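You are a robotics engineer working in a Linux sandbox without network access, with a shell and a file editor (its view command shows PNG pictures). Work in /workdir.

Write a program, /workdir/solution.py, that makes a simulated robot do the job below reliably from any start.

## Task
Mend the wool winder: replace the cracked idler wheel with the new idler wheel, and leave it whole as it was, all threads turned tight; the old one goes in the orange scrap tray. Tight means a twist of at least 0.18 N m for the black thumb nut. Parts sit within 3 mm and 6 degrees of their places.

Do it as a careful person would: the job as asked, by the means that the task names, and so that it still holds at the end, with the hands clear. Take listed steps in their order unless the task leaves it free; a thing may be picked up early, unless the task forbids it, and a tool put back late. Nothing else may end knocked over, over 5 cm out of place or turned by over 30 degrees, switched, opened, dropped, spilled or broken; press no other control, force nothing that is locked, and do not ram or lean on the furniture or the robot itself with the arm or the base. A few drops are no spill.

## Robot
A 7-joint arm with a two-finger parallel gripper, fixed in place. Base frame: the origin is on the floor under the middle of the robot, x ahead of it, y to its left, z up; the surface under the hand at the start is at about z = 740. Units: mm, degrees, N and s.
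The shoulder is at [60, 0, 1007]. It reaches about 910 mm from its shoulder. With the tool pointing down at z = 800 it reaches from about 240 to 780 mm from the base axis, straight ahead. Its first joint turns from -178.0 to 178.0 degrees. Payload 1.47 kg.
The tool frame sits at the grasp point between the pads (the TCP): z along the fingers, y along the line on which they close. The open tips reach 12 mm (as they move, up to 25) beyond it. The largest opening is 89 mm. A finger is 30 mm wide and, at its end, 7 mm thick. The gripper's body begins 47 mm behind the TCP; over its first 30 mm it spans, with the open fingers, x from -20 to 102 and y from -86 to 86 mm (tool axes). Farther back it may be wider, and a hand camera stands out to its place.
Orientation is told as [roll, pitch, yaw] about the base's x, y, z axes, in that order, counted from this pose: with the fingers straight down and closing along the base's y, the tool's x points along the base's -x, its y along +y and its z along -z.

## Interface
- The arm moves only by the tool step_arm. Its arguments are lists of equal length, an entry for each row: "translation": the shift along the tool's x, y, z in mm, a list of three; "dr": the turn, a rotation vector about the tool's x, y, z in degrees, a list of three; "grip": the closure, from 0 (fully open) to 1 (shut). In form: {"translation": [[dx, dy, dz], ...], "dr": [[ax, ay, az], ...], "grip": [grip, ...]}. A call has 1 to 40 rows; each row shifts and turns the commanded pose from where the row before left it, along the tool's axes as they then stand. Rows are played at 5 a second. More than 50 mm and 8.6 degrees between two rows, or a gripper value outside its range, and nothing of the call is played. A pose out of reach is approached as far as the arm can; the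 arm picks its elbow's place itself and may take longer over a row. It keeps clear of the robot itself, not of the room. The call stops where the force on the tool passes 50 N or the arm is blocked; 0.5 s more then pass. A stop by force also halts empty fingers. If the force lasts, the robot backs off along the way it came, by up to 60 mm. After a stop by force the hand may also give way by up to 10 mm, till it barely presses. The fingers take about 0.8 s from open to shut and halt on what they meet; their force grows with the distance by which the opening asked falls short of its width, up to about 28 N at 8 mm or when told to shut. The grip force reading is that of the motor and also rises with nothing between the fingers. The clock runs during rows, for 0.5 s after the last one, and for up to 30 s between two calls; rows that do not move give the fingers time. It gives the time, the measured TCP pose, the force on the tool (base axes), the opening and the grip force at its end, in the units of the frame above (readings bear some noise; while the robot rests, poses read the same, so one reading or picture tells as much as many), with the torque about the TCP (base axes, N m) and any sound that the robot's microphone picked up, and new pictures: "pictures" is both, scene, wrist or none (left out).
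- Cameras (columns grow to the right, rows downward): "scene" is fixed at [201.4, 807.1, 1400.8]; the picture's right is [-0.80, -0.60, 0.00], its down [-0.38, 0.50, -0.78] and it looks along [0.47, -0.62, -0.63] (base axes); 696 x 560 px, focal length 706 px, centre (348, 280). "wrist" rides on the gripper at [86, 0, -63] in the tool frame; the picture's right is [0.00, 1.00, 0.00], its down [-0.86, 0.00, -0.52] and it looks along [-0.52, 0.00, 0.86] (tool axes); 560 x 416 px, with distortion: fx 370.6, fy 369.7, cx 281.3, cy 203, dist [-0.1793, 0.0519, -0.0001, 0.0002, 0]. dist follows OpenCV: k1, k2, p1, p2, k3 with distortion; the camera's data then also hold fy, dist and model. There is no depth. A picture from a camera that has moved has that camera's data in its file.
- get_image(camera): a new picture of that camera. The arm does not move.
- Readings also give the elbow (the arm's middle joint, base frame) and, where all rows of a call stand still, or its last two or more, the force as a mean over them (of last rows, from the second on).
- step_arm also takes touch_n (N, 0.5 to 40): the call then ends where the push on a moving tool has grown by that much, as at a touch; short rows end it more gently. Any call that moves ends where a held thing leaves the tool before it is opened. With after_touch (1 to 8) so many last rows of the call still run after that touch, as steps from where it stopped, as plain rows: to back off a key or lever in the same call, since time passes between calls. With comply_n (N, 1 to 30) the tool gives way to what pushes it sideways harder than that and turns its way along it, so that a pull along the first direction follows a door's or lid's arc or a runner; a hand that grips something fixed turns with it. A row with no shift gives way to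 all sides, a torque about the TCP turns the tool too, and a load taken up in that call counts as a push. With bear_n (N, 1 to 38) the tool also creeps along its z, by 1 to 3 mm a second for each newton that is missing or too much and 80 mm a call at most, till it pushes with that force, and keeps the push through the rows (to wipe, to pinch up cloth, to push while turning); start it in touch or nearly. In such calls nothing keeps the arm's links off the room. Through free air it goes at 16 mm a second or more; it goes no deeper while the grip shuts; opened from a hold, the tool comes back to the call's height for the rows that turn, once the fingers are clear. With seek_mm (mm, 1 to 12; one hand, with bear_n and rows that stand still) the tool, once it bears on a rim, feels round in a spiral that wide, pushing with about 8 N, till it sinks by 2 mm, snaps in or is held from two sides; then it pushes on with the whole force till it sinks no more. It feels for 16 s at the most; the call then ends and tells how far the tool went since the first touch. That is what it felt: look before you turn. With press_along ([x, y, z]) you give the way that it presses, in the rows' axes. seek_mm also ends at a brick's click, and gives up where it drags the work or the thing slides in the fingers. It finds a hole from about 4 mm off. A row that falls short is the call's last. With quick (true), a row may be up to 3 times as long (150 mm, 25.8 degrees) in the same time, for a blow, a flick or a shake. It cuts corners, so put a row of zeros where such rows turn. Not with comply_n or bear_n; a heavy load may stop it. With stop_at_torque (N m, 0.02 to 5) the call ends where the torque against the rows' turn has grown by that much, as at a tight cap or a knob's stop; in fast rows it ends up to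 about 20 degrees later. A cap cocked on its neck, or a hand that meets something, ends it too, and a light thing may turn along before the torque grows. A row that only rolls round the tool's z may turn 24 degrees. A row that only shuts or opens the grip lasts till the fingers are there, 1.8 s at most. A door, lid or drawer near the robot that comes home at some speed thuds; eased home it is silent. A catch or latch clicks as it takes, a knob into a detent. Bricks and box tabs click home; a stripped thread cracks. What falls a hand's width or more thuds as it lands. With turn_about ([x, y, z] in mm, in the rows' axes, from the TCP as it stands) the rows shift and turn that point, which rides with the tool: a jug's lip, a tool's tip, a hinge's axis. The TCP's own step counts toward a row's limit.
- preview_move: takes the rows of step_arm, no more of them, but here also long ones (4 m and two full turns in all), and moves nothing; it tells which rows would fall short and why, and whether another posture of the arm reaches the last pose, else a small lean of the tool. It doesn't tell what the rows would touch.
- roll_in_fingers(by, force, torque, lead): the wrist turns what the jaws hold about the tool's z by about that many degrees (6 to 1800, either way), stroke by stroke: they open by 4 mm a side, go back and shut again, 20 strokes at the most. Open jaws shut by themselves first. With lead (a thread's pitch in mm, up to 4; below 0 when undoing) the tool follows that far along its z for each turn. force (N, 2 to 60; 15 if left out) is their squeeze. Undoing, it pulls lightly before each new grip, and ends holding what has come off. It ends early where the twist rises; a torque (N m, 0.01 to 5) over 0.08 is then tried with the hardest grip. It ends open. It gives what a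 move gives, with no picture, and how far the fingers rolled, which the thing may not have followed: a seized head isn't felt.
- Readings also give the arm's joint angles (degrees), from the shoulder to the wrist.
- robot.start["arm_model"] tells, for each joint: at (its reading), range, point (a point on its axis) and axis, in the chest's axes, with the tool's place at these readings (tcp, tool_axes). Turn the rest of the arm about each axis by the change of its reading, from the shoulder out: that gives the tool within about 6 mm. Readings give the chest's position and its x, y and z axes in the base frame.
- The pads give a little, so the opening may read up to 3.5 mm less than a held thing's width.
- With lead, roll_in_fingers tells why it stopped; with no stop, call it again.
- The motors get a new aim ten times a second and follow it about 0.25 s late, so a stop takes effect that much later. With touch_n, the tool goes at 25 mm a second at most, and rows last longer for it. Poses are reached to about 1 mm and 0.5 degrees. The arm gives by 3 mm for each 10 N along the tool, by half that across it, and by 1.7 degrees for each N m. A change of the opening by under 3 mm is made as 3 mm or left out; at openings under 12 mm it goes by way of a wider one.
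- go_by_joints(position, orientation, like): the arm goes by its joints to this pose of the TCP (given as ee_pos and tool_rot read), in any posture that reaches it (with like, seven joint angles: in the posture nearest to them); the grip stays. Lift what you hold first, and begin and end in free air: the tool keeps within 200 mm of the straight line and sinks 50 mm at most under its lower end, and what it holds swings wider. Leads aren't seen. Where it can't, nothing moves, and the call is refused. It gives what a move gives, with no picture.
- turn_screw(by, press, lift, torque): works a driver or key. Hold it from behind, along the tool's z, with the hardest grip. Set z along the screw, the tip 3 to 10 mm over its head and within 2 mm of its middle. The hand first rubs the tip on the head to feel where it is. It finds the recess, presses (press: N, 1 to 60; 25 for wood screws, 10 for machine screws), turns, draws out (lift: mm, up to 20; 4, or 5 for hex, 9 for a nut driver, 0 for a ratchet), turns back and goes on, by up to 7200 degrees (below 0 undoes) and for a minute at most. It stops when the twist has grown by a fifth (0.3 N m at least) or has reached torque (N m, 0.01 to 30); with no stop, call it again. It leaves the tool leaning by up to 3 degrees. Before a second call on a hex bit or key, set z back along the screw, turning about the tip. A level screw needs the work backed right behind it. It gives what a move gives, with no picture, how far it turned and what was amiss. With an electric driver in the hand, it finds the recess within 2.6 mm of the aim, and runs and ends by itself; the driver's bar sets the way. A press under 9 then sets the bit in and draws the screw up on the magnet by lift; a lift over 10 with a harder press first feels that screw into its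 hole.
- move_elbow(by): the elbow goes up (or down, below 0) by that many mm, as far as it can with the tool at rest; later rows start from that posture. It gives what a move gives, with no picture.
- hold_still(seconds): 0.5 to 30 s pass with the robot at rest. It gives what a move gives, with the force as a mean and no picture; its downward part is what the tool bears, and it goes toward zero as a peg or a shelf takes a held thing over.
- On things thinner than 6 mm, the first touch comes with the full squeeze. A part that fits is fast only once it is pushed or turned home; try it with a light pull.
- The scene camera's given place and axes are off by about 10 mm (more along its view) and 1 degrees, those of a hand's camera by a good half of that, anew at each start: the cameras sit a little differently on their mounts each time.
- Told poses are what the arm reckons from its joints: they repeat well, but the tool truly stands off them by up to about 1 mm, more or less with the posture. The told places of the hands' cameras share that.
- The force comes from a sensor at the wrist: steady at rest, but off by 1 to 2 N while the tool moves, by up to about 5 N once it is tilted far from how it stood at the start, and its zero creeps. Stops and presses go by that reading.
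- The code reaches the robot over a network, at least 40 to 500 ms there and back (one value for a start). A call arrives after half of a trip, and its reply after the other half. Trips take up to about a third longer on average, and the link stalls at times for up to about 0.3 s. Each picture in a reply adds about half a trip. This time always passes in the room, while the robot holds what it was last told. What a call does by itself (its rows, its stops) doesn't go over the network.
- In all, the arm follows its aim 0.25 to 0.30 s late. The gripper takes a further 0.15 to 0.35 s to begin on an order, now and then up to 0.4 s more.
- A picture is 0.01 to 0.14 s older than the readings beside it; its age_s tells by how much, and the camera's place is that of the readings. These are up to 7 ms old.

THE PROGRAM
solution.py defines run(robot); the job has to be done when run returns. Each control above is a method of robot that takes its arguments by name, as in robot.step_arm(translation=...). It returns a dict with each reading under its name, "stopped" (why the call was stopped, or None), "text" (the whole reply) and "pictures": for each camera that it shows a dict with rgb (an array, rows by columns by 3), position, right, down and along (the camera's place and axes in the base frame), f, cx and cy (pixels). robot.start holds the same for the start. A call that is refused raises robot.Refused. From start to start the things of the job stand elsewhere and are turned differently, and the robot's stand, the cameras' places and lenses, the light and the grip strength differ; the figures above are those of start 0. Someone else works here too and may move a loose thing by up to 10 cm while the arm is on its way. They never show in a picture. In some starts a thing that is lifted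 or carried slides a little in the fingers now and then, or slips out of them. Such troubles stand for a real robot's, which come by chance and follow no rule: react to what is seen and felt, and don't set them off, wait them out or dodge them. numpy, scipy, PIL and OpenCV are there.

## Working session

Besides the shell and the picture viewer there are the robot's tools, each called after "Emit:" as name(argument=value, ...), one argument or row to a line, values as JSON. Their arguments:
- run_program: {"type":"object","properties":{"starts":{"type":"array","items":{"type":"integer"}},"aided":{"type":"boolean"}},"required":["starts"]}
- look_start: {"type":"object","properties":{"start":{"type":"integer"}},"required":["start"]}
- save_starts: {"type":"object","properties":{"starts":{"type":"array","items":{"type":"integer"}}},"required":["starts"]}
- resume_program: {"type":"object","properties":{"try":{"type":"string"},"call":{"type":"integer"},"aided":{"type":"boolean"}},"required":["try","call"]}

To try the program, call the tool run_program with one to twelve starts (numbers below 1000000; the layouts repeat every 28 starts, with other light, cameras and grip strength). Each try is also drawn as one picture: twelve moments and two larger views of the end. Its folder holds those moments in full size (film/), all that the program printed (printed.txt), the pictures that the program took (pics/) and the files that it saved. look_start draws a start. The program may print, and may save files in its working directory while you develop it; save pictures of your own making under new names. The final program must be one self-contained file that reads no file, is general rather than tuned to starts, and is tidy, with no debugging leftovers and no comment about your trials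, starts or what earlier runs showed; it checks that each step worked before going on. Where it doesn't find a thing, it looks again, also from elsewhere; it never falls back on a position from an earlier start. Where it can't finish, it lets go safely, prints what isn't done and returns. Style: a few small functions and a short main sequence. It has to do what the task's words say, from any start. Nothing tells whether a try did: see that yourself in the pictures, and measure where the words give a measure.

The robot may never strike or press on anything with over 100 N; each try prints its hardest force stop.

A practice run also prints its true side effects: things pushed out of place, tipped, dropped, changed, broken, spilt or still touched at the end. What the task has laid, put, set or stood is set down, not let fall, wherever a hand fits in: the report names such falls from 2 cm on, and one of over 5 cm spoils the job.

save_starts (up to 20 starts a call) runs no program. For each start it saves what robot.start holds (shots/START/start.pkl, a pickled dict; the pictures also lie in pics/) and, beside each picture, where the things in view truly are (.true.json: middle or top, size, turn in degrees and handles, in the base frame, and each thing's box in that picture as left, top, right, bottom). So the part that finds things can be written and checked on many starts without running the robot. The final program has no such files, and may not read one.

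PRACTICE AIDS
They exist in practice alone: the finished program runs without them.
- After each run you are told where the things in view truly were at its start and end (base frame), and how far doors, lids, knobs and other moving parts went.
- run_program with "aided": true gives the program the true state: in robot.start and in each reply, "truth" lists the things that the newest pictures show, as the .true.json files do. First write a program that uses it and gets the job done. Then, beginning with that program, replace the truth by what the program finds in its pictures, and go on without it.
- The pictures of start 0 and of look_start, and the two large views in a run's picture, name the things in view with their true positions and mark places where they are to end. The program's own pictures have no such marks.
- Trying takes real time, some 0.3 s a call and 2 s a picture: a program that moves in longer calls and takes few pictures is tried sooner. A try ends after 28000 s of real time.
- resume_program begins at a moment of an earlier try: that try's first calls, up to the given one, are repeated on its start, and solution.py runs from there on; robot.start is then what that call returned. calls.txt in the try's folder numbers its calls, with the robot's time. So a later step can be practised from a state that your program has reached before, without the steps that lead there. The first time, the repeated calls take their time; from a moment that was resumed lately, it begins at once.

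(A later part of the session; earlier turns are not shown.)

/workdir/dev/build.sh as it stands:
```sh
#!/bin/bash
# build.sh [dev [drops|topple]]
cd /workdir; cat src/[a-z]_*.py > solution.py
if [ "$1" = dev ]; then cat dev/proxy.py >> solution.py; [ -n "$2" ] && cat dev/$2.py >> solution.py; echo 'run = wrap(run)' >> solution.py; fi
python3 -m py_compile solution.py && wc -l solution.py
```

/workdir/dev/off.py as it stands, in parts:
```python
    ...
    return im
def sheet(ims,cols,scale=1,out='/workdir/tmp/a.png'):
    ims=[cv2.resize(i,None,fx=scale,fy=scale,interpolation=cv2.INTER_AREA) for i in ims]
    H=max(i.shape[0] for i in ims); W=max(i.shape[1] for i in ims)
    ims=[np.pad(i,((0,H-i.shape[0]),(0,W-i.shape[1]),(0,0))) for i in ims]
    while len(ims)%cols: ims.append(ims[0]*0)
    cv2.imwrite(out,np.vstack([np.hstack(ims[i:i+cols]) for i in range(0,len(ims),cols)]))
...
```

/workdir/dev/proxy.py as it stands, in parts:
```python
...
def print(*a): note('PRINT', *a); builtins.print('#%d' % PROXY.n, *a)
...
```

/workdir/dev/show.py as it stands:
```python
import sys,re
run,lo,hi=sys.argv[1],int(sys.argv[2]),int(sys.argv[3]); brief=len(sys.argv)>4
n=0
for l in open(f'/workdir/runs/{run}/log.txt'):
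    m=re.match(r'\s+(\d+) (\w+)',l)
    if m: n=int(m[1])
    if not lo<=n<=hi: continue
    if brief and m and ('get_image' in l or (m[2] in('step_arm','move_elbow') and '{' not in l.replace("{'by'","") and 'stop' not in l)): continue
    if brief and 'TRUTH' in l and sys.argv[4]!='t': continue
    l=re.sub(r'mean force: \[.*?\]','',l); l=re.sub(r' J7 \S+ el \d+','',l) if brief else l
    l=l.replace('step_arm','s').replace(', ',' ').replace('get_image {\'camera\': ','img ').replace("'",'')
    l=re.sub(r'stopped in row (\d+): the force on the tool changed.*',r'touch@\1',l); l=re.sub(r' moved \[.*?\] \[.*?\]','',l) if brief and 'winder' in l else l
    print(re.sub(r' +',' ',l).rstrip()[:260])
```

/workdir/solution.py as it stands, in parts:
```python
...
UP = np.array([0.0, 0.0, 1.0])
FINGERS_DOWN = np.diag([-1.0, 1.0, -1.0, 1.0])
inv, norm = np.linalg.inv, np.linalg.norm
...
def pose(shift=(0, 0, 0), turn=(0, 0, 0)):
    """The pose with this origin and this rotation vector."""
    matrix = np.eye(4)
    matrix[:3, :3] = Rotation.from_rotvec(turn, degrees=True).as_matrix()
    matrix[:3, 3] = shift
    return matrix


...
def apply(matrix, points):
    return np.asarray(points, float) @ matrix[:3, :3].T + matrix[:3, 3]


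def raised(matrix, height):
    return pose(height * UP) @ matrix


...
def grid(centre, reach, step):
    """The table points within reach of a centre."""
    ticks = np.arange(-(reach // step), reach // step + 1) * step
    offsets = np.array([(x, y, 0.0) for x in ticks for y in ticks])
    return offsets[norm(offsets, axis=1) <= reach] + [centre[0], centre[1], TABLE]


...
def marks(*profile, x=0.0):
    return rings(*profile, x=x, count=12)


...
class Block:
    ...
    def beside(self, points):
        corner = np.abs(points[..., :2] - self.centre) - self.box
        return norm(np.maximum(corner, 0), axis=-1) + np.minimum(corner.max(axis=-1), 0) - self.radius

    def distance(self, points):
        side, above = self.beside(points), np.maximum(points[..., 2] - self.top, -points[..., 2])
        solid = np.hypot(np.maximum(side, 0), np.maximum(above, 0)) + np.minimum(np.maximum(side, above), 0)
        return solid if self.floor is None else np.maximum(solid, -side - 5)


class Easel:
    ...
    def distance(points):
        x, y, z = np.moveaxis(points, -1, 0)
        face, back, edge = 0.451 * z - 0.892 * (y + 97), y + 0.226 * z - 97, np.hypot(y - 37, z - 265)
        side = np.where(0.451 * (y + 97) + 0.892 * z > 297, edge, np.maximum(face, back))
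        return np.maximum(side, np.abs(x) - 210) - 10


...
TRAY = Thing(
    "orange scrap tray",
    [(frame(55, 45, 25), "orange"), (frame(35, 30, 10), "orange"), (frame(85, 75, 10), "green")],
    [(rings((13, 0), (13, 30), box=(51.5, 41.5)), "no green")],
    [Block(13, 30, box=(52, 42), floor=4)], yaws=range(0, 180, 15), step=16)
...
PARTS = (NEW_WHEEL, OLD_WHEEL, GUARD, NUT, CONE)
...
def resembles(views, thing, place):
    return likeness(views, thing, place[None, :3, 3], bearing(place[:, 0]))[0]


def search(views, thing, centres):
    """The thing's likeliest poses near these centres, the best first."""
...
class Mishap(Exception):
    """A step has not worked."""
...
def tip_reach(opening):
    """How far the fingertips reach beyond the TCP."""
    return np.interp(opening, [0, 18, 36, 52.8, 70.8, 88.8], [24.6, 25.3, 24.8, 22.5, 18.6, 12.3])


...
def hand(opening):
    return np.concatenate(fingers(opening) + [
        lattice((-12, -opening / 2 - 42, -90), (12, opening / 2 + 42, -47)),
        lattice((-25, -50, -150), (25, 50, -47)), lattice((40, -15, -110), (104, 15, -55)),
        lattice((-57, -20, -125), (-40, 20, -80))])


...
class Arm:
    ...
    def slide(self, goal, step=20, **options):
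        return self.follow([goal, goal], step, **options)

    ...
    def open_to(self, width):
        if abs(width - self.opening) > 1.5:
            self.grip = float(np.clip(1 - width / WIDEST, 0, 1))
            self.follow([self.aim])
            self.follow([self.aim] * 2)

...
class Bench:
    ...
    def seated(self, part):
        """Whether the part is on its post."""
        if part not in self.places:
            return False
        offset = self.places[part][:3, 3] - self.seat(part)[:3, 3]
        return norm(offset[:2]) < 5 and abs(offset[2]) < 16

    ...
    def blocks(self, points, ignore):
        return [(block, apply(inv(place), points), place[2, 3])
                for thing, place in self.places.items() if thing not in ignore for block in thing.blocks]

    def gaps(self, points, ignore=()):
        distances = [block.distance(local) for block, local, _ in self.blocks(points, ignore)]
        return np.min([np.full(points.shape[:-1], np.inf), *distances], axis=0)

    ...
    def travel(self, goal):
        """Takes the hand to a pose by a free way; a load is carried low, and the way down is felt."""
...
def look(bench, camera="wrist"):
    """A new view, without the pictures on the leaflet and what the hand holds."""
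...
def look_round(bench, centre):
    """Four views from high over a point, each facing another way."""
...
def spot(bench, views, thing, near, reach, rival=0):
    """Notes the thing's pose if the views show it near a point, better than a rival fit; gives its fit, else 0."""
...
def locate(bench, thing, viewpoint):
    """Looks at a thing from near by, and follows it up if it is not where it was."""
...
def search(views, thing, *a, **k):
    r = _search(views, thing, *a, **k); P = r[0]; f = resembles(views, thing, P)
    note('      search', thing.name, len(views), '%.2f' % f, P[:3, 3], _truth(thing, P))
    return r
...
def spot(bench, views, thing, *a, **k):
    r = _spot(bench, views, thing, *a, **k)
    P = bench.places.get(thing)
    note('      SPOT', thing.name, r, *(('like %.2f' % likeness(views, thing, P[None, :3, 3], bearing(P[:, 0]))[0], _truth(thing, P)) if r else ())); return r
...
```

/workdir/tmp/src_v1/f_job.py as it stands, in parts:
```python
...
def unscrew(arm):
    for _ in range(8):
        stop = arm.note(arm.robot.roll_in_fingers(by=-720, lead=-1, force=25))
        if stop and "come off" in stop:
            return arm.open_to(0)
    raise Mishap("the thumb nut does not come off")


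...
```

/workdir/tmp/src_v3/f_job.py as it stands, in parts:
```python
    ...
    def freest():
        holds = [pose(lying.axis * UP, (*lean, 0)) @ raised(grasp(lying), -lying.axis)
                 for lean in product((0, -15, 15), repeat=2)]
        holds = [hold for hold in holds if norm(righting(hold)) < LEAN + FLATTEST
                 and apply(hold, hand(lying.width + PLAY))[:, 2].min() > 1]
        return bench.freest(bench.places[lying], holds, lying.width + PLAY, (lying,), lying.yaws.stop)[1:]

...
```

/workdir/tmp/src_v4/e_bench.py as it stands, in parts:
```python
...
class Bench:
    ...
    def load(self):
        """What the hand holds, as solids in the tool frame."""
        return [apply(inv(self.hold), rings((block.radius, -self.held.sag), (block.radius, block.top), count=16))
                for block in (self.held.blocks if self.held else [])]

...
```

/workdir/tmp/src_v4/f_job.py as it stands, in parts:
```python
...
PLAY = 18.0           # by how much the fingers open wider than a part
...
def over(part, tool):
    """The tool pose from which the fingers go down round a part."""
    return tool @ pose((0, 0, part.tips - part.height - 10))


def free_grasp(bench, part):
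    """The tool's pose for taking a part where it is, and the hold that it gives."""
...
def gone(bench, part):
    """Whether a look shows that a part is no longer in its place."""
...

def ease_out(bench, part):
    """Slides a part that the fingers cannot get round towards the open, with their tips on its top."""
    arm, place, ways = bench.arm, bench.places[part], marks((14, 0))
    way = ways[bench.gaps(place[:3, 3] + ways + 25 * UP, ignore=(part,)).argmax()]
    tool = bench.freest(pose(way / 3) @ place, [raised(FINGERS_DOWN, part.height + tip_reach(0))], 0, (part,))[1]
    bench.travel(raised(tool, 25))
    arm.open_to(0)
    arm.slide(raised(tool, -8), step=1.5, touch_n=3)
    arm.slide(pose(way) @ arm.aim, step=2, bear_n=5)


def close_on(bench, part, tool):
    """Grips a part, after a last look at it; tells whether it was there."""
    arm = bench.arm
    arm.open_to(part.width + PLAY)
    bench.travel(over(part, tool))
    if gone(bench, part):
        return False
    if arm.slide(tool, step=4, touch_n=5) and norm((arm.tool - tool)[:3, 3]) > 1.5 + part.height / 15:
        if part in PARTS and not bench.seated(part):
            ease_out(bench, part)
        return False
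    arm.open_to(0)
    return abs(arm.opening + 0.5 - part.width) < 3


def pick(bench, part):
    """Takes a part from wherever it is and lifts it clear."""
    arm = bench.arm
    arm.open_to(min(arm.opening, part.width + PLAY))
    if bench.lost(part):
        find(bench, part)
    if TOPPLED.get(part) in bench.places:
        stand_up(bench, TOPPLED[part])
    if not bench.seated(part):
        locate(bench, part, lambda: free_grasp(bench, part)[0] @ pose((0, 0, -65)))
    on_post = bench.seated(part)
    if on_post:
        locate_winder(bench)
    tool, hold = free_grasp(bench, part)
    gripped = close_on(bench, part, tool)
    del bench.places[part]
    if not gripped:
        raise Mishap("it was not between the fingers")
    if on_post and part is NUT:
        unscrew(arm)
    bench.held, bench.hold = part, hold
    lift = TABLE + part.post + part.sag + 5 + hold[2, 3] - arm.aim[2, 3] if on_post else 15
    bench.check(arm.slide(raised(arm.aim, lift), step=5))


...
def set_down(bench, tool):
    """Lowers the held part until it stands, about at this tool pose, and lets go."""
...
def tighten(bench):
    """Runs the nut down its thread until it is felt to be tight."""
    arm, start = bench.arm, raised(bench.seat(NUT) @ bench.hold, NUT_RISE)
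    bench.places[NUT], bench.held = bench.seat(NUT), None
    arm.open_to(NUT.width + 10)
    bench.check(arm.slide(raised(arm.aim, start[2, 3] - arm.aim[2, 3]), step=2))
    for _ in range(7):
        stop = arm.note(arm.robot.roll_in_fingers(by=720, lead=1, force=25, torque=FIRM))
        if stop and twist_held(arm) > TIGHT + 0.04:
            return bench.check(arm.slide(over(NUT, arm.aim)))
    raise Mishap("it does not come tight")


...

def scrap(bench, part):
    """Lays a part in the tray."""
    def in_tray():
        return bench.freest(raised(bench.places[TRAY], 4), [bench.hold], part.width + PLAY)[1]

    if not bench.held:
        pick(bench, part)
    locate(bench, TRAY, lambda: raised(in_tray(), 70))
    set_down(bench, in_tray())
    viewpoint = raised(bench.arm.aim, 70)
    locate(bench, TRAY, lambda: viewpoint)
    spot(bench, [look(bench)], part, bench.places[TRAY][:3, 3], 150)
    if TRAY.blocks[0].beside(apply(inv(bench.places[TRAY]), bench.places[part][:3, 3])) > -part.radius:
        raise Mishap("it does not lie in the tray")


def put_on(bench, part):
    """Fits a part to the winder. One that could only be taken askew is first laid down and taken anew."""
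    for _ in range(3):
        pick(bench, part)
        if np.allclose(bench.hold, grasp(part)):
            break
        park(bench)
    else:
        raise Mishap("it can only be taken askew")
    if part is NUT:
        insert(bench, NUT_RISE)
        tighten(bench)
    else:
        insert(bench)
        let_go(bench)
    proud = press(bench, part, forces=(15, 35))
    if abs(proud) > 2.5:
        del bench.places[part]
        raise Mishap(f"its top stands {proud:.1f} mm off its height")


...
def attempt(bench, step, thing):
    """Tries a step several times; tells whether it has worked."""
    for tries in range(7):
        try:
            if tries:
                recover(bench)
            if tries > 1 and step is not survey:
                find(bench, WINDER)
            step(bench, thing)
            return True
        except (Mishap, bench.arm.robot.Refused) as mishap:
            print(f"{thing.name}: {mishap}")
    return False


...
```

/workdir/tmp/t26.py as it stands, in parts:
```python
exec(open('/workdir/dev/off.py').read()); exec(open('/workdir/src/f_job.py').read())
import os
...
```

```bash
cd /workdir && python3 dev/show.py 033_start103 136 172 t | grep -E "search cracked|fit cracked idler wheel 4 0\.[2-9]" | cut -c1-110 | head -9; echo; python3 dev/show.py 040_start171 109 207 t | grep -E "search cracked idler wheel 4|SPOT.* 0\.[0-9]+ |PRINT|TRUTH|bear|touch@" | cut -c1-125 | head -20; python3 - <<'E'
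import pickle
log=pickle.load(open('/workdir/runs/040_start164/log.pkl','rb')); t={}
for e in log: t.update({x['name']:x.get('centre') for x in e[2].get('truth') or []})
print({k[:9]:v for k,v in t.items() if v and k[:3] in('new','whe','blu','bla','cra','ora')})
E
```

```text
 fit cracked idler wheel 4 0.27 [576.9 328.8 763. ] moved [-2.2 -3.4 0. ] [ 0. 0. -0.] err [ 134.9 -146.2 -0. 
 search cracked idler wheel 4 0.80 [442.6 475.1 744. ] err [0.6 0.1 0. ] z 6.0 tilt 0.0/44
 fit cracked idler wheel 4 0.35 [443.2 475.2 744. ] moved [0.6 0.1 0. ] [0. 0. 0.] err [1.2 0.2 0. ] z 6.0 til
 fit cracked idler wheel 4 0.35 [443.2 475.2 744. ] moved [0.6 0. 0. ] [0. 0. 0.] err [1.2 0.2 0. ] z 6.0 tilt
 fit cracked idler wheel 4 0.37 [441. 473.9 744. ] moved [ 0.4 -2.6 0. ] [0. 0. 0.] err [-1. -1.1 0. ] z 6.0 t
 fit cracked idler wheel 4 0.36 [444.8 476.6 744. ] moved [-1.8 0.1 0. ] [0. 0. 0.] err [2.8 1.6 0. ] z 6.0 ti
 fit cracked idler wheel 4 0.41 [777.4 773.5 740. ] moved [-1.8 -4.3 0. ] [0. 0. 0.] err [335.4 298.5 0. ] z 2
 fit cracked idler wheel 4 0.35 [761.3 788.7 740. ] moved [-4.6 -2.4 0. ] [0. 0. 0.] err [319.3 313.7 0. ] z 2
 fit cracked idler wheel 4 0.29 [815.1 730.9 740. ] moved [-2.2 0.5 0. ] [0. 0. 0.] err [373.1 255.9 0. ] z 2.

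 search cracked idler wheel 4 0.67 [ 625.5 -198.3 744. ] err [ 4.5 -6.3 0. ] z 6.0 tilt 0.0/45
 search cracked idler wheel 4 0.79 [ 620.6 -193.7 744. ] err [-0.4 -1.7 0. ] z 6.0 tilt 0.0/45
 SPOT cracked idler wheel 0.42839868767140415 like 0.77 err [-1.4 -0.5 0. ] z 6.0 tilt 0.0/45
 SPOT cracked idler wheel 0.5006256355801689 like 0.63 err [8. 3.1 0. ] z 6.0 tilt 0.0/45
 TRUTH moved cracked idler wheel [621.0 -192.0 766.0] -> [622.0 -196.0 767.0] tilt 49
 TRUTH moved orange scrap tray [646.0 -237.0 755.0] -> [650.0 -243.0 755.0] tilt 0
PRINT cracked idler wheel: it was not between the fingers
 SPOT wool winder 0.8086753270917342 like 0.92 err [-0.1 -0.9 -0.5] z 0.0 tilt 0.0/0
 search cracked idler wheel 4 0.55 [ 198.1 -113.3 740. ] err [-423.9 82.7 0. ] z 2.0 tilt 0.0/49
 search cracked idler wheel 4 0.70 [ 621.9 -199.6 744. ] err [-0.1 -3.6 0. ] z 6.0 tilt 0.0/49
 search cracked idler wheel 4 0.69 [ 622. -200.4 744. ] err [-0. -4.4 0. ] z 6.0 tilt 0.0/49
 search cracked idler wheel 4 0.69 [633.1 -38.8 775. ] err [ 11.1 157.2 0. ] z 37.0 tilt 0.0/49
PRINT cracked idler wheel: the cracked idler wheel is nowhere to be seen
 SPOT wool winder 0.8037934618316429 like 0.93 err [-0.1 -0.9 -0.5] z 0.0 tilt 0.0/0
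 search cracked idler wheel 4 0.67 [ 171.4 -145.8 740. ] err [-450.6 50.2 0. ] z 2.0 tilt 0.0/49
 SPOT cracked idler wheel 0.4273639588426529 like 0.59 err [-444.1 47.7 0. ] z 2.0 tilt 0.0/49
PRINT cracked idler wheel: that place is out of reach
{'crank whe': [616.0, 264.0, 784.0], 'new idler': [603.0, 469.0, 751.0], 'wheel gua': [491.0, 317.0, 744.0], 'blue wind': [522.0, 137.0, 784.0], 'black thu': [507.0, 226.0, 746.0], 'cracked i': [644.0, -55.0, 751.0], 'orange sc': [644.0, -55.0, 755.0]}
```

```bash
cd /workdir && python3 - <<'E'
p='src/f_job.py'; s=open(p).read()
s=s.replace('marks((14, 0))','marks((part.radius, 0))')
old=s[s.index('def scrap('):s.index('def put_on')]
new='''def lies_in_tray(bench, part):
    return TRAY.blocks[0].beside(apply(inv(bench.places[TRAY]), bench.places[part][:3, 3])) < -part.radius


def lay_flat(bench, part):
    """Slides a lost part off the tray's wall, if it leans on that."""
    tray = bench.places[TRAY][:3, 3]
    views = look_round(bench, tray)
    if spot(bench, views, part, tray, 150) < 0.6:
        place = search(views, part, grid(tray, 100, part.step) + 14 * UP)[0]
        try:
            if resembles(views, part, place) > 0.62:
                bench.places[part] = place
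                ease_out(bench, part)
        finally:
            bench.places.pop(part, None)


def scrap(bench, part):
    """Lays a part in the tray."""
    def in_tray():
        return bench.freest(raised(bench.places[TRAY], 4), [bench.hold], part.width + PLAY)[1]

    if not bench.held:
        lay_flat(bench, part)
        pick(bench, part)
    locate(bench, TRAY, lambda: raised(in_tray(), 70))
    set_down(bench, in_tray())
    viewpoint = raised(bench.arm.aim, 70)
    locate(bench, TRAY, lambda: viewpoint)
    spot(bench, [look(bench)], part, bench.places[TRAY][:3, 3], 150)
    if TRAY.blocks[0].beside(apply(inv(bench.places[TRAY]), bench.places[part][:3, 3])) > -part.radius:
        raise Mishap("it does not lie in the tray")


'''
new=new[new.index('def lay_flat'):]
s=s.replace(old,new)
# ease_out takes the place, so nothing has to be stored for a leaning part
s=s.replace('''def ease_out(bench, part):''','''def ease_out(bench, part, place):''').replace('''    arm, place, ways = bench.arm, bench.places[part], marks((part.radius, 0))''','''    arm, ways = bench.arm, marks((part.radius, 0))''')
s=s.replace('''        try:
            if resembles(views, part, place) > 0.62:
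                bench.places[part] = place
                ease_out(bench, part)
        finally:
            bench.places.pop(part, None)
''','''        bench.places.pop(part, None)
        if resembles(views, part, place) > 0.62:
            ease_out(bench, part, place)
''').replace('''            ease_out(bench, part)
''','''            ease_out(bench, part, bench.places[part])
''').replace('Slides a lost part off',"Slides a fallen part off")
open(p,'w').write(s)
import pickle,cv2
log=pickle.load(open('/workdir/runs/040_start164/log.pkl','rb'))
last=max(n for n,e in enumerate(log) if e[2].get('truth')); print('truth until',last,'of',len(log),[(x['centre'],x['tilt']) for x in log[last][2]['truth'] if x['name'].startswith('cracked')])
im=cv2.imread('/workdir/runs/040_start164/film.png'); cv2.imwrite('/workdir/tmp/a.png',im[600:])
E
export OMP_NUM_THREADS=1; python3 dev/resume.py 040_start171 108 6 8 && echo 'del STEPS[0]' >> solution.py
```

```text
truth until 137 of 389 [([644.0, -55.0, 751.0], 180)]
1349 solution.py
```

Emit:
resume_program(
  try="040_start171",
  call=108,
  aided=true,
)

```text
start 171: the program ran to its end; ended at 1166 s after 334 calls; force stops 0; side effects: none; picture: runs/041_start171/film.png
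truly, at the start (base frame, mm): wool winder base middle [628.0, -4.0, 791.0], turned -74.0 degrees; crank wheel middle [608.0, 67.0, 784.0], turned -74.0 degrees; cone spindle middle [641.0, -51.0, 795.0], turned -74.0 degrees; new idler wheel middle [584.0, 258.0, 751.0], turned -118.0 degrees; wheel guard middle [628.0, -4.0, 782.0], turned -74.0 degrees; blue winding cone middle [641.0, -51.0, 850.0], turned -74.0 degrees; black thumb nut middle [628.0, -4.0, 793.0], turned -74.0 degrees; cracked idler wheel middle [628.0, -4.0, 770.0], turned -74.0 degrees; orange scrap tray inside top [646.0, -238.0, 744.0], turned -84.0 degrees; white spares dish middle [584.0, 258.0, 744.0], turned -118.0 degrees
truly, at the end (base frame, mm): wool winder base middle [628.0, -4.0, 791.0], turned -74.0 degrees; crank wheel middle [608.0, 67.0, 784.0], turned -74.0 degrees; cone spindle middle [641.0, -51.0, 795.0], turned -75.0 degrees; new idler wheel middle [584.0, 258.0, 751.0], turned -118.0 degrees; wheel guard middle [478.0, 85.0, 744.0], turned -60.0 degrees; blue winding cone middle [509.0, -81.0, 784.0], turned -75.0 degrees; black thumb nut middle [510.0, 8.0, 746.0], turned -75.0 degrees; cracked idler wheel middle [616.0, -198.0, 770.0], turned -150.0 degrees; orange scrap tray inside top [664.0, -234.0, 744.0], turned -60.0 degrees; white spares dish middle [584.0, 258.0, 744.0], turned -118.0 degrees; winder leaflet middle [874.0, 34.0, 873.0], turned -90.0 degrees
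#52 cracked idler wheel: the cracked idler wheel is nowhere to be seen
#89 cracked idler wheel: it was not between the fingers
#142 cracked idler wheel: it was not between the fingers
#169 cracked idler wheel: that place is out of reach
#250 cracked idler wheel: the toppled cracked idler wheel is nowhere to be seen
#277 cracked idler wheel: that place is out of reach
#331 cracked idler wheel: the cracked idler wheel is nowhere to be seen
#335 Not done: scrap the cracked idler wheel
#335 real 836.9921567440033 cpu 56.654374895
```

```bash
cd /workdir && export OMP_NUM_THREADS=1; python3 dev/resume.py 033_start103 135 6 8 && echo 'del STEPS[0]' >> solution.py
```

```text
1349 solution.py
```

Emit:
resume_program(
  try="033_start103",
  call=135,
  aided=true,
)

```text
start 103: the program ran to its end; ended at 1326 s after 363 calls; force stops 0; side effects: none; picture: runs/042_start103/film.png
truly, at the start (base frame, mm): wool winder base middle [573.0, 328.0, 791.0], turned 120.0 degrees; crank wheel middle [610.0, 264.0, 784.0], turned 120.0 degrees; cone spindle middle [549.0, 370.0, 795.0], turned 120.0 degrees; new idler wheel middle [856.0, 240.0, 751.0], turned 117.0 degrees; wheel guard middle [573.0, 328.0, 782.0], turned 120.0 degrees; blue winding cone middle [549.0, 370.0, 850.0], turned 120.0 degrees; black thumb nut middle [573.0, 328.0, 793.0], turned 120.0 degrees; cracked idler wheel middle [573.0, 328.0, 770.0], turned 120.0 degrees; orange scrap tray inside top [415.0, 514.0, 744.0], turned 134.0 degrees; orange scrap tray middle [415.0, 514.0, 755.0], turned 134.0 degrees
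truly, at the end (base frame, mm): wool winder base middle [573.0, 328.0, 791.0], turned 120.0 degrees; crank wheel middle [610.0, 264.0, 784.0], turned 120.0 degrees; cone spindle middle [549.0, 370.0, 795.0], turned 120.0 degrees; new idler wheel middle [828.0, 228.0, 751.0], turned 113.0 degrees; wheel guard middle [260.0, 513.0, 744.0], turned 149.0 degrees; blue winding cone middle [711.0, 168.0, 784.0], turned 105.0 degrees; black thumb nut middle [531.0, 498.0, 746.0], turned 135.0 degrees; cracked idler wheel middle [438.0, 468.0, 769.0], turned -165.0 degrees; orange scrap tray inside top [443.0, 526.0, 744.0], turned 105.0 degrees; orange scrap tray middle [443.0, 526.0, 755.0], turned 105.0 degrees; winder leaflet middle [427.0, 173.0, 873.0], turned 136.0 degrees
#63 cracked idler wheel: the cracked idler wheel is nowhere to be seen
#124 cracked idler wheel: the cracked idler wheel is nowhere to be seen
#183 cracked idler wheel: the cracked idler wheel is nowhere to be seen
#229 cracked idler wheel: it was not between the fingers
#281 cracked idler wheel: the cracked idler wheel is nowhere to be seen
#333 cracked idler wheel: the cracked idler wheel is nowhere to be seen
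#360 cracked idler wheel: that place is out of reach
#364 Not done: scrap the cracked idler wheel
#364 real 1023.2726631164551 cpu 73.715258367
```

View /workdir/tmp/a.png

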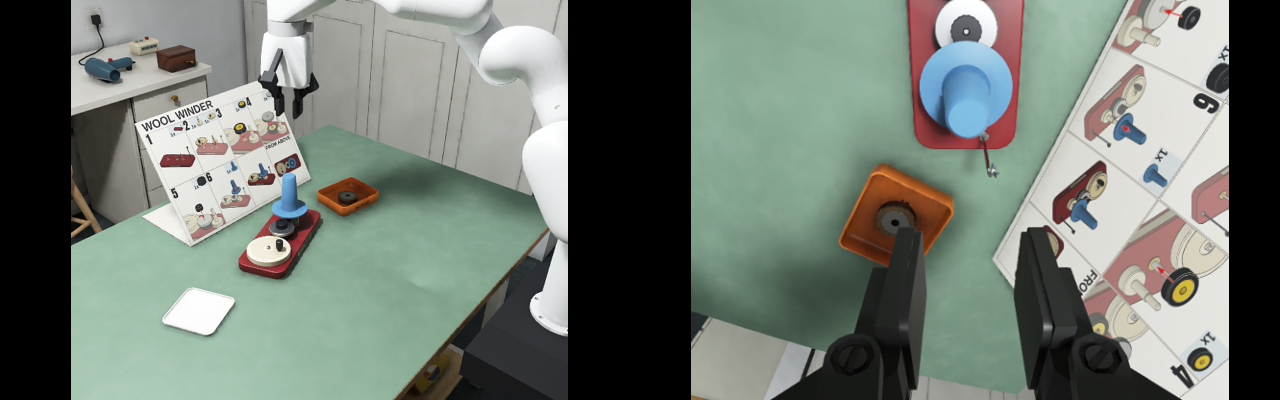

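```bash
cd /workdir; for r in 041_start171 042_start103; do python3 dev/show.py $r 8 22 t | grep -E "search cracked idler wheel 4|TRUTH|bear|touch@" | cut -c1-135 | head -7; done
```

```text
 search cracked idler wheel 4 0.79 [ 621.7 -188.8 744. ] err [0.7 3.2 0. ] z 6.0 tilt 0.0/45
 search cracked idler wheel 4 0.86 [ 621.1 -193.5 754. ] err [ 0.1 -1.5 0. ] z 16.0 tilt 0.0/45
 17 s 24 {touch_n: 3} t 439.0 p [624.4 -202.1 795.5] r [0.0 -0.3 14.7] F [0.1 0.2 1.4] Tz -0.01 o 0.0 touch@19
 18 s 14 {bear_n: 5} t 442.4 p [631.0 -227.2 768.0] r [-0.1 -0.3 14.7] F [0.9 0.3 2.3] Tz 0.0 o 0.0
 search cracked idler wheel 4 0.83 [442.9 475.9 744. ] err [0.9 0.9 0. ] z 6.0 tilt 0.0/44
 search cracked idler wheel 4 0.86 [440.9 477.2 754. ] err [-1.1 2.2 0. ] z 16.0 tilt 0.0/44
 17 s 24 {touch_n: 3} t 494.8 p [434.8 483.1 797.8] r [0.1 0.0 30.4] F [-1.0 0.3 0.2] Tz 0.01 o 0.0 touch@18
 18 s 14 {bear_n: 5} t 498.3 p [416.4 500.8 769.0] r [0.1 0.1 30.3] F [-0.5 -0.2 -0.3] Tz 0.0 o 0.0
```

```bash
cd /workdir && python3 - <<'E'
p='src/f_job.py'; s=open(p).read()
old=s[s.index('def ease_out('):s.index('def close_on')]
s=s.replace(old,'''def way_out(bench, part, place):
    """The direction in which a part gets away from what is next to it."""
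    ways = marks((1, 0))
    return ways[bench.gaps(place[:3, 3] + 14 * ways + 25 * UP, ignore=(part,)).argmax()]


def ease_out(bench, part):
    """Slides a part that the fingers cannot get round towards the open, with their tips on its top."""
    arm, place = bench.arm, bench.places[part]
    way = way_out(bench, part, place)
    tool = bench.freest(pose(5 * way) @ place, [raised(FINGERS_DOWN, part.height + tip_reach(0))], 0, (part,))[1]
    bench.travel(raised(tool, 25))
    arm.open_to(0)
    arm.slide(raised(tool, -8), step=1.5, touch_n=3)
    arm.slide(pose(14 * way) @ arm.aim, step=2, bear_n=5)


''').replace('ease_out(bench, part, bench.places[part])','ease_out(bench, part)')
old=s[s.index('def lay_flat('):s.index('def scrap(')]
s=s.replace(old,'''def lay_flat(bench, part):
    """Tips a fallen part off the tray's wall, if it leans on that."""
    arm, tray = bench.arm, bench.places[TRAY][:3, 3]
    views = look_round(bench, tray)
    if spot(bench, views, part, tray, 150) > 0.6:
        return
    bench.places.pop(part, None)
    place = search(views, part, grid(tray, 100, part.step) + 14 * UP)[0]
    if resembles(views, part, place) > 0.7:
        way = way_out(bench, part, place)
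        tool = bench.freest(pose(-42 * way) @ place, [raised(FINGERS_DOWN, 19 + tip_reach(0))], 0)[1]
        arm.open_to(0)
        bench.travel(tool)
        arm.slide(pose(70 * way) @ tool, step=3, touch_n=5)
        arm.slide(raised(arm.aim, 40))


''')
open(p,'w').write(s)
E
export OMP_NUM_THREADS=1; python3 dev/resume.py 040_start171 108 6 8 && echo 'del STEPS[0]' >> solution.py && sed -i 's/for tries in range(7)/for tries in range(2)/' solution.py
```

```text
1361 solution.py
```

Emit:
resume_program(
  try="040_start171",
  call=108,
  aided=true,
)

```text
start 171: the program ran to its end; ended at 583 s after 78 calls; force stops 0; side effects: wd scrap was pushed out of place; picture: runs/043_start171/film.png
truly, at the start (base frame, mm): wool winder base middle [628.0, -4.0, 791.0], turned -74.0 degrees; crank wheel middle [608.0, 67.0, 784.0], turned -74.0 degrees; cone spindle middle [641.0, -51.0, 795.0], turned -74.0 degrees; new idler wheel middle [584.0, 258.0, 751.0], turned -118.0 degrees; wheel guard middle [628.0, -4.0, 782.0], turned -74.0 degrees; blue winding cone middle [641.0, -51.0, 850.0], turned -74.0 degrees; black thumb nut middle [628.0, -4.0, 793.0], turned -74.0 degrees; cracked idler wheel middle [628.0, -4.0, 770.0], turned -74.0 degrees; orange scrap tray inside top [646.0, -238.0, 744.0], turned -84.0 degrees; white spares dish middle [584.0, 258.0, 744.0], turned -118.0 degrees
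truly, at the end (base frame, mm): wool winder base middle [628.0, -4.0, 791.0], turned -74.0 degrees; crank wheel middle [608.0, 67.0, 784.0], turned -74.0 degrees; cone spindle middle [641.0, -51.0, 795.0], turned -75.0 degrees; new idler wheel middle [584.0, 258.0, 751.0], turned -118.0 degrees; wheel guard middle [478.0, 85.0, 744.0], turned -60.0 degrees; blue winding cone middle [509.0, -81.0, 784.0], turned -75.0 degrees; black thumb nut middle [510.0, 8.0, 746.0], turned -75.0 degrees; cracked idler wheel middle [634.0, -249.0, 751.0], turned 125.0 degrees; orange scrap tray inside top [600.0, -268.0, 744.0], turned -173.0 degrees; orange scrap tray middle [600.0, -268.0, 755.0], turned -173.0 degrees
#79 real 181.43369841575623 cpu 6.939784477
```

```bash
cd /workdir && export OMP_NUM_THREADS=1; python3 dev/resume.py 033_start103 135 6 8 && echo 'del STEPS[0]' >> solution.py && sed -i 's/for tries in range(7)/for tries in range(2)/' solution.py
```

```text
1361 solution.py
```

Emit:
resume_program(
  try="033_start103",
  call=135,
  aided=true,
)

```text
start 103: the program ran to its end; ended at 653 s after 86 calls; force stops 0; side effects: wd scrap was pushed out of place; picture: runs/044_start103/film.png
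truly, at the start (base frame, mm): wool winder base middle [573.0, 328.0, 791.0], turned 120.0 degrees; crank wheel middle [610.0, 264.0, 784.0], turned 120.0 degrees; cone spindle middle [549.0, 370.0, 795.0], turned 120.0 degrees; new idler wheel middle [856.0, 240.0, 751.0], turned 117.0 degrees; wheel guard middle [573.0, 328.0, 782.0], turned 120.0 degrees; blue winding cone middle [549.0, 370.0, 850.0], turned 120.0 degrees; black thumb nut middle [573.0, 328.0, 793.0], turned 120.0 degrees; cracked idler wheel middle [573.0, 328.0, 770.0], turned 120.0 degrees; orange scrap tray inside top [415.0, 514.0, 744.0], turned 134.0 degrees; orange scrap tray middle [415.0, 514.0, 755.0], turned 134.0 degrees
truly, at the end (base frame, mm): wool winder base middle [573.0, 328.0, 791.0], turned 120.0 degrees; crank wheel middle [610.0, 264.0, 784.0], turned 120.0 degrees; cone spindle middle [549.0, 370.0, 795.0], turned 120.0 degrees; new idler wheel middle [828.0, 228.0, 751.0], turned 113.0 degrees; wheel guard middle [260.0, 513.0, 744.0], turned 149.0 degrees; blue winding cone middle [711.0, 168.0, 784.0], turned 105.0 degrees; black thumb nut middle [531.0, 498.0, 746.0], turned 135.0 degrees; cracked idler wheel middle [354.0, 640.0, 751.0], turned -161.0 degrees; orange scrap tray inside top [333.0, 670.0, 744.0], turned 135.0 degrees; orange scrap tray middle [333.0, 670.0, 755.0], turned 135.0 degrees
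#52 cracked idler wheel: the orange scrap tray does not stay in its place
#83 cracked idler wheel: it was not between the fingers
#87 Not done: scrap the cracked idler wheel
#87 real 204.13709831237793 cpu 12.693988102
```

```bash
cd /workdir && for r in 043_start171 044_start103; do grep TRUTH runs/$r/log.txt | sed 's/ *TRUTH moved //; s/\[.*->//' | tr '\n' ';' | sed 's/cracked idler wheel//g' | cut -c1-600; echo; done
```

```text
  [624.0, -206.0, 751.0] tilt 0;orange scrap tray  [646.0, -240.0, 755.0] tilt 0;orange scrap tray  [640.0, -244.0, 755.0] tilt 0;  [624.0, -208.0, 765.0] tilt 0;orange scrap tray  [639.0, -244.0, 769.0] tilt 0;  [648.0, -242.0, 901.0] tilt 0;orange scrap tray  [667.0, -277.0, 905.0] tilt 1;  [648.0, -242.0, 821.0] tilt 0;orange scrap tray  [667.0, -277.0, 824.0] tilt 1;  [635.0, -248.0, 821.0] tilt 1;orange scrap tray  [603.0, -270.0, 824.0] tilt 1;orange scrap tray  [600.0, -268.0, 825.0] tilt 0;  [633.0, -248.0, 777.0] tilt 0;orange scrap tray  [599.0, -267.0, 780.0] tilt 0;  [635.0, -249.0

  [426.0, 489.0, 751.0] tilt 0;orange scrap tray  [409.0, 521.0, 755.0] tilt 0;  [426.0, 492.0, 751.0] tilt 0;orange scrap tray  [405.0, 523.0, 755.0] tilt 0;  [425.0, 492.0, 764.0] tilt 0;orange scrap tray  [405.0, 523.0, 768.0] tilt 0;  [411.0, 512.0, 819.0] tilt 1;orange scrap tray  [391.0, 544.0, 823.0] tilt 1;  [388.0, 512.0, 820.0] tilt 1;orange scrap tray  [367.0, 543.0, 824.0] tilt 1;  [362.0, 514.0, 820.0] tilt 1;orange scrap tray  [341.0, 545.0, 824.0] tilt 1;  [336.0, 518.0, 821.0] tilt 0;orange scrap tray  [315.0, 548.0, 825.0] tilt 0;  [336.0, 518.0, 875.0] tilt 0;orange scrap tra
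```

```bash
cd /workdir && python3 - <<'E'
p='src/f_job.py'; s=open(p).read()
old=s[s.index('def close_on('):s.index('def pick(')]
s=s.replace(old,'''def catches_tray(bench, part, tool):
    """Whether the fingers would meet the tray's wall as they close on a part."""
    swept = np.concatenate([hand(part.width + play) for play in np.linspace(0, PLAY, 5)])
    return TRAY.blocks[0].distance(apply(inv(bench.places[TRAY]) @ tool, swept)).min() < 0


def close_on(bench, part, tool):
    """Grips a part, after a last look at it; tells whether that has worked."""
    arm, loose = bench.arm, part in PARTS and not bench.seated(part)
    arm.open_to(part.width + PLAY)
    bench.travel(over(part, tool))
    if gone(bench, part):
        return False
    blocked = (loose and catches_tray(bench, part, tool)) or arm.slide(tool, step=4, touch_n=5)
    if blocked and norm((arm.tool - tool)[:3, 3]) > 1.5 + part.height / 15:
        if loose:
            ease_out(bench, part)
        return False
    arm.open_to(0)
    return abs(arm.opening + 0.5 - part.width) < 3


''')
s=s.replace('''    views = look_round(bench, tray)
    if spot(bench, views, part''','''    views = look_round(bench, tray)
    spot(bench, views, TRAY, tray, 150)
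    if spot(bench, views, part''').replace('range(7):\n        try','range(8):\n        try')
open(p,'w').write(s)
E
export OMP_NUM_THREADS=1; python3 dev/resume.py 040_start171 108 6 8 && echo 'del STEPS[0]' >> solution.py
```

```text
1369 solution.py
```

Emit:
resume_program(
  try="040_start171",
  call=108,
  aided=true,
)

```text
start 171: the program ran to its end; ended at 1014 s after 268 calls; force stops 0; side effects: none; picture: runs/045_start171/film.png
truly, at the start (base frame, mm): wool winder base middle [628.0, -4.0, 791.0], turned -74.0 degrees; crank wheel middle [608.0, 67.0, 784.0], turned -74.0 degrees; cone spindle middle [641.0, -51.0, 795.0], turned -74.0 degrees; new idler wheel middle [584.0, 258.0, 751.0], turned -118.0 degrees; wheel guard middle [628.0, -4.0, 782.0], turned -74.0 degrees; blue winding cone middle [641.0, -51.0, 850.0], turned -74.0 degrees; black thumb nut middle [628.0, -4.0, 793.0], turned -74.0 degrees; cracked idler wheel middle [628.0, -4.0, 770.0], turned -74.0 degrees; orange scrap tray inside top [646.0, -238.0, 744.0], turned -84.0 degrees; white spares dish middle [584.0, 258.0, 744.0], turned -118.0 degrees
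truly, at the end (base frame, mm): wool winder base middle [628.0, -4.0, 791.0], turned -74.0 degrees; crank wheel middle [608.0, 67.0, 784.0], turned -74.0 degrees; cone spindle middle [641.0, -51.0, 795.0], turned -75.0 degrees; new idler wheel middle [584.0, 258.0, 751.0], turned -118.0 degrees; wheel guard middle [478.0, 85.0, 744.0], turned -60.0 degrees; blue winding cone middle [509.0, -81.0, 784.0], turned -75.0 degrees; black thumb nut middle [510.0, 8.0, 746.0], turned -75.0 degrees; cracked idler wheel middle [647.0, -241.0, 751.0], turned -148.0 degrees; orange scrap tray inside top [668.0, -274.0, 744.0], turned -83.0 degrees; orange scrap tray middle [668.0, -274.0, 755.0], turned -83.0 degrees; winder leaflet middle [874.0, 34.0, 873.0], turned -90.0 degrees
#42 cracked idler wheel: it was not between the fingers
#67 cracked idler wheel: it was not between the fingers
#100 cracked idler wheel: it was not between the fingers
#133 cracked idler wheel: it was not between the fingers
#166 cracked idler wheel: it was not between the fingers
#199 cracked idler wheel: it was not between the fingers
#232 cracked idler wheel: it was not between the fingers
#265 cracked idler wheel: it was not between the fingers
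#269 Not done: scrap the cracked idler wheel
#269 real 595.4250948429108 cpu 24.765755655
```

```bash
cd /workdir && export OMP_NUM_THREADS=1; python3 dev/resume.py 033_start103 135 6 8 && echo 'del STEPS[0]' >> solution.py
```

```text
1369 solution.py
```

Emit:
resume_program(
  try="033_start103",
  call=135,
  aided=true,
)

```text
start 103: the program ran to its end; ended at 1101 s after 273 calls; force stops 0; side effects: wd worn was dropped, not set down; picture: runs/046_start103/film.png
truly, at the start (base frame, mm): wool winder base middle [573.0, 328.0, 791.0], turned 120.0 degrees; crank wheel middle [610.0, 264.0, 784.0], turned 120.0 degrees; cone spindle middle [549.0, 370.0, 795.0], turned 120.0 degrees; new idler wheel middle [856.0, 240.0, 751.0], turned 117.0 degrees; wheel guard middle [573.0, 328.0, 782.0], turned 120.0 degrees; blue winding cone middle [549.0, 370.0, 850.0], turned 120.0 degrees; black thumb nut middle [573.0, 328.0, 793.0], turned 120.0 degrees; cracked idler wheel middle [573.0, 328.0, 770.0], turned 120.0 degrees; orange scrap tray inside top [415.0, 514.0, 744.0], turned 134.0 degrees; orange scrap tray middle [415.0, 514.0, 755.0], turned 134.0 degrees
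truly, at the end (base frame, mm): wool winder base middle [573.0, 328.0, 791.0], turned 120.0 degrees; crank wheel middle [610.0, 264.0, 784.0], turned 120.0 degrees; cone spindle middle [549.0, 370.0, 795.0], turned 120.0 degrees; new idler wheel middle [828.0, 228.0, 751.0], turned 113.0 degrees; wheel guard middle [260.0, 513.0, 744.0], turned 149.0 degrees; blue winding cone middle [711.0, 168.0, 784.0], turned 105.0 degrees; black thumb nut middle [531.0, 498.0, 746.0], turned 135.0 degrees; cracked idler wheel middle [417.0, 528.0, 751.0], turned -163.0 degrees; orange scrap tray inside top [399.0, 559.0, 744.0], turned 133.0 degrees; orange scrap tray middle [399.0, 559.0, 755.0], turned 133.0 degrees; winder leaflet middle [427.0, 173.0, 873.0], turned 136.0 degrees
#42 cracked idler wheel: it was not between the fingers
#68 cracked idler wheel: it was not between the fingers
#101 cracked idler wheel: it was not between the fingers
#134 cracked idler wheel: it was not between the fingers
#168 cracked idler wheel: it was not between the fingers
#202 cracked idler wheel: it was not between the fingers
#236 cracked idler wheel: it was not between the fingers
#270 cracked idler wheel: it was not between the fingers
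#274 Not done: scrap the cracked idler wheel
#274 real 624.7182004451752 cpu 30.939123344
```

```bash
cd /workdir && grep -c "INJECT ('cracked" runs/040_start171/log.txt; python3 - <<'E'
p='src/f_job.py'; s=open(p).read()
old=s[s.index('def lay_flat('):s.index('def put_on(')]
s=s.replace(old,'''def lay_flat(bench, part):
    """Looks for a fallen part at the tray, and tips it off the wall if it leans on that."""
    arm, tray = bench.arm, bench.places[TRAY][:3, 3]
    for _ in range(3):
        views = look_round(bench, tray)
        spot(bench, views, TRAY, tray, 150)
        place = search(views, part, grid(tray, 100, part.step) + 14 * UP)[0]
        if spot(bench, views, part, tray, 150) > 0.6 or resembles(views, part, place) < 0.7:
            return
        way = way_out(bench, part, place)
        tool = bench.freest(pose(-42 * way) @ place, [raised(FINGERS_DOWN, 19 + tip_reach(0))], 0)[1]
        arm.open_to(0)
        bench.travel(tool)
        arm.slide(pose(70 * way) @ tool, step=3, touch_n=5)


def lies_in_tray(bench, part):
    if part not in bench.places:
        return False
    return TRAY.blocks[0].beside(apply(inv(bench.places[TRAY]), bench.places[part][:3, 3])) < -part.radius


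def scrap(bench, part):
    """Lays a part in the tray. One that has slipped into it and lies against its wall is left there."""
    def in_tray():
        return bench.freest(raised(bench.places[TRAY], 4), [bench.hold], part.width + PLAY)[1]

    if not bench.held:
        lay_flat(bench, part)
        if lies_in_tray(bench, part) and catches_tray(bench, part, free_grasp(bench, part)[0]):
            return print(f"{part.name}: it has fallen into the tray and is left as it lies")
        pick(bench, part)
    locate(bench, TRAY, lambda: raised(in_tray(), 70))
    set_down(bench, in_tray())
    viewpoint = raised(bench.arm.aim, 70)
    locate(bench, TRAY, lambda: viewpoint)
    spot(bench, [look(bench)], part, bench.places[TRAY][:3, 3], 150)
    if not lies_in_tray(bench, part):
        raise Mishap("it does not lie in the tray")


''').replace('''            return print(f"{part.name}: it has fallen into the tray and is left as it lies")
''','''            print(f"{part.name}: it has fallen into the tray and is left as it lies")
            return
''')
open(p,'w').write(s)
E
export OMP_NUM_THREADS=1; python3 dev/resume.py 040_start171 108 6 8 && echo 'del STEPS[0]' >> solution.py
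```

```text
1
1376 solution.py
```

Emit:
resume_program(
  try="040_start171",
  call=108,
  aided=true,
)

```text
start 171: the program ran to its end; ended at 506 s after 41 calls; force stops 0; side effects: none; picture: runs/047_start171/film.png
truly, at the start (base frame, mm): wool winder base middle [628.0, -4.0, 791.0], turned -74.0 degrees; crank wheel middle [608.0, 67.0, 784.0], turned -74.0 degrees; cone spindle middle [641.0, -51.0, 795.0], turned -74.0 degrees; new idler wheel middle [584.0, 258.0, 751.0], turned -118.0 degrees; wheel guard middle [628.0, -4.0, 782.0], turned -74.0 degrees; blue winding cone middle [641.0, -51.0, 850.0], turned -74.0 degrees; black thumb nut middle [628.0, -4.0, 793.0], turned -74.0 degrees; cracked idler wheel middle [628.0, -4.0, 770.0], turned -74.0 degrees; orange scrap tray inside top [646.0, -238.0, 744.0], turned -84.0 degrees; white spares dish middle [584.0, 258.0, 744.0], turned -118.0 degrees
truly, at the end (base frame, mm): wool winder base middle [628.0, -4.0, 791.0], turned -74.0 degrees; crank wheel middle [608.0, 67.0, 784.0], turned -74.0 degrees; cone spindle middle [641.0, -51.0, 795.0], turned -75.0 degrees; new idler wheel middle [584.0, 258.0, 751.0], turned -118.0 degrees; wheel guard middle [478.0, 85.0, 744.0], turned -60.0 degrees; blue winding cone middle [509.0, -81.0, 784.0], turned -75.0 degrees; black thumb nut middle [510.0, 8.0, 746.0], turned -75.0 degrees; cracked idler wheel middle [623.0, -206.0, 751.0], turned -148.0 degrees; orange scrap tray inside top [646.0, -240.0, 744.0], turned -83.0 degrees; orange scrap tray middle [646.0, -240.0, 755.0], turned -83.0 degrees; winder leaflet middle [874.0, 34.0, 873.0], turned -90.0 degrees
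#38 cracked idler wheel: it has fallen into the tray and is left as it lies
#42 real 107.98201990127563 cpu 4.651624143
```

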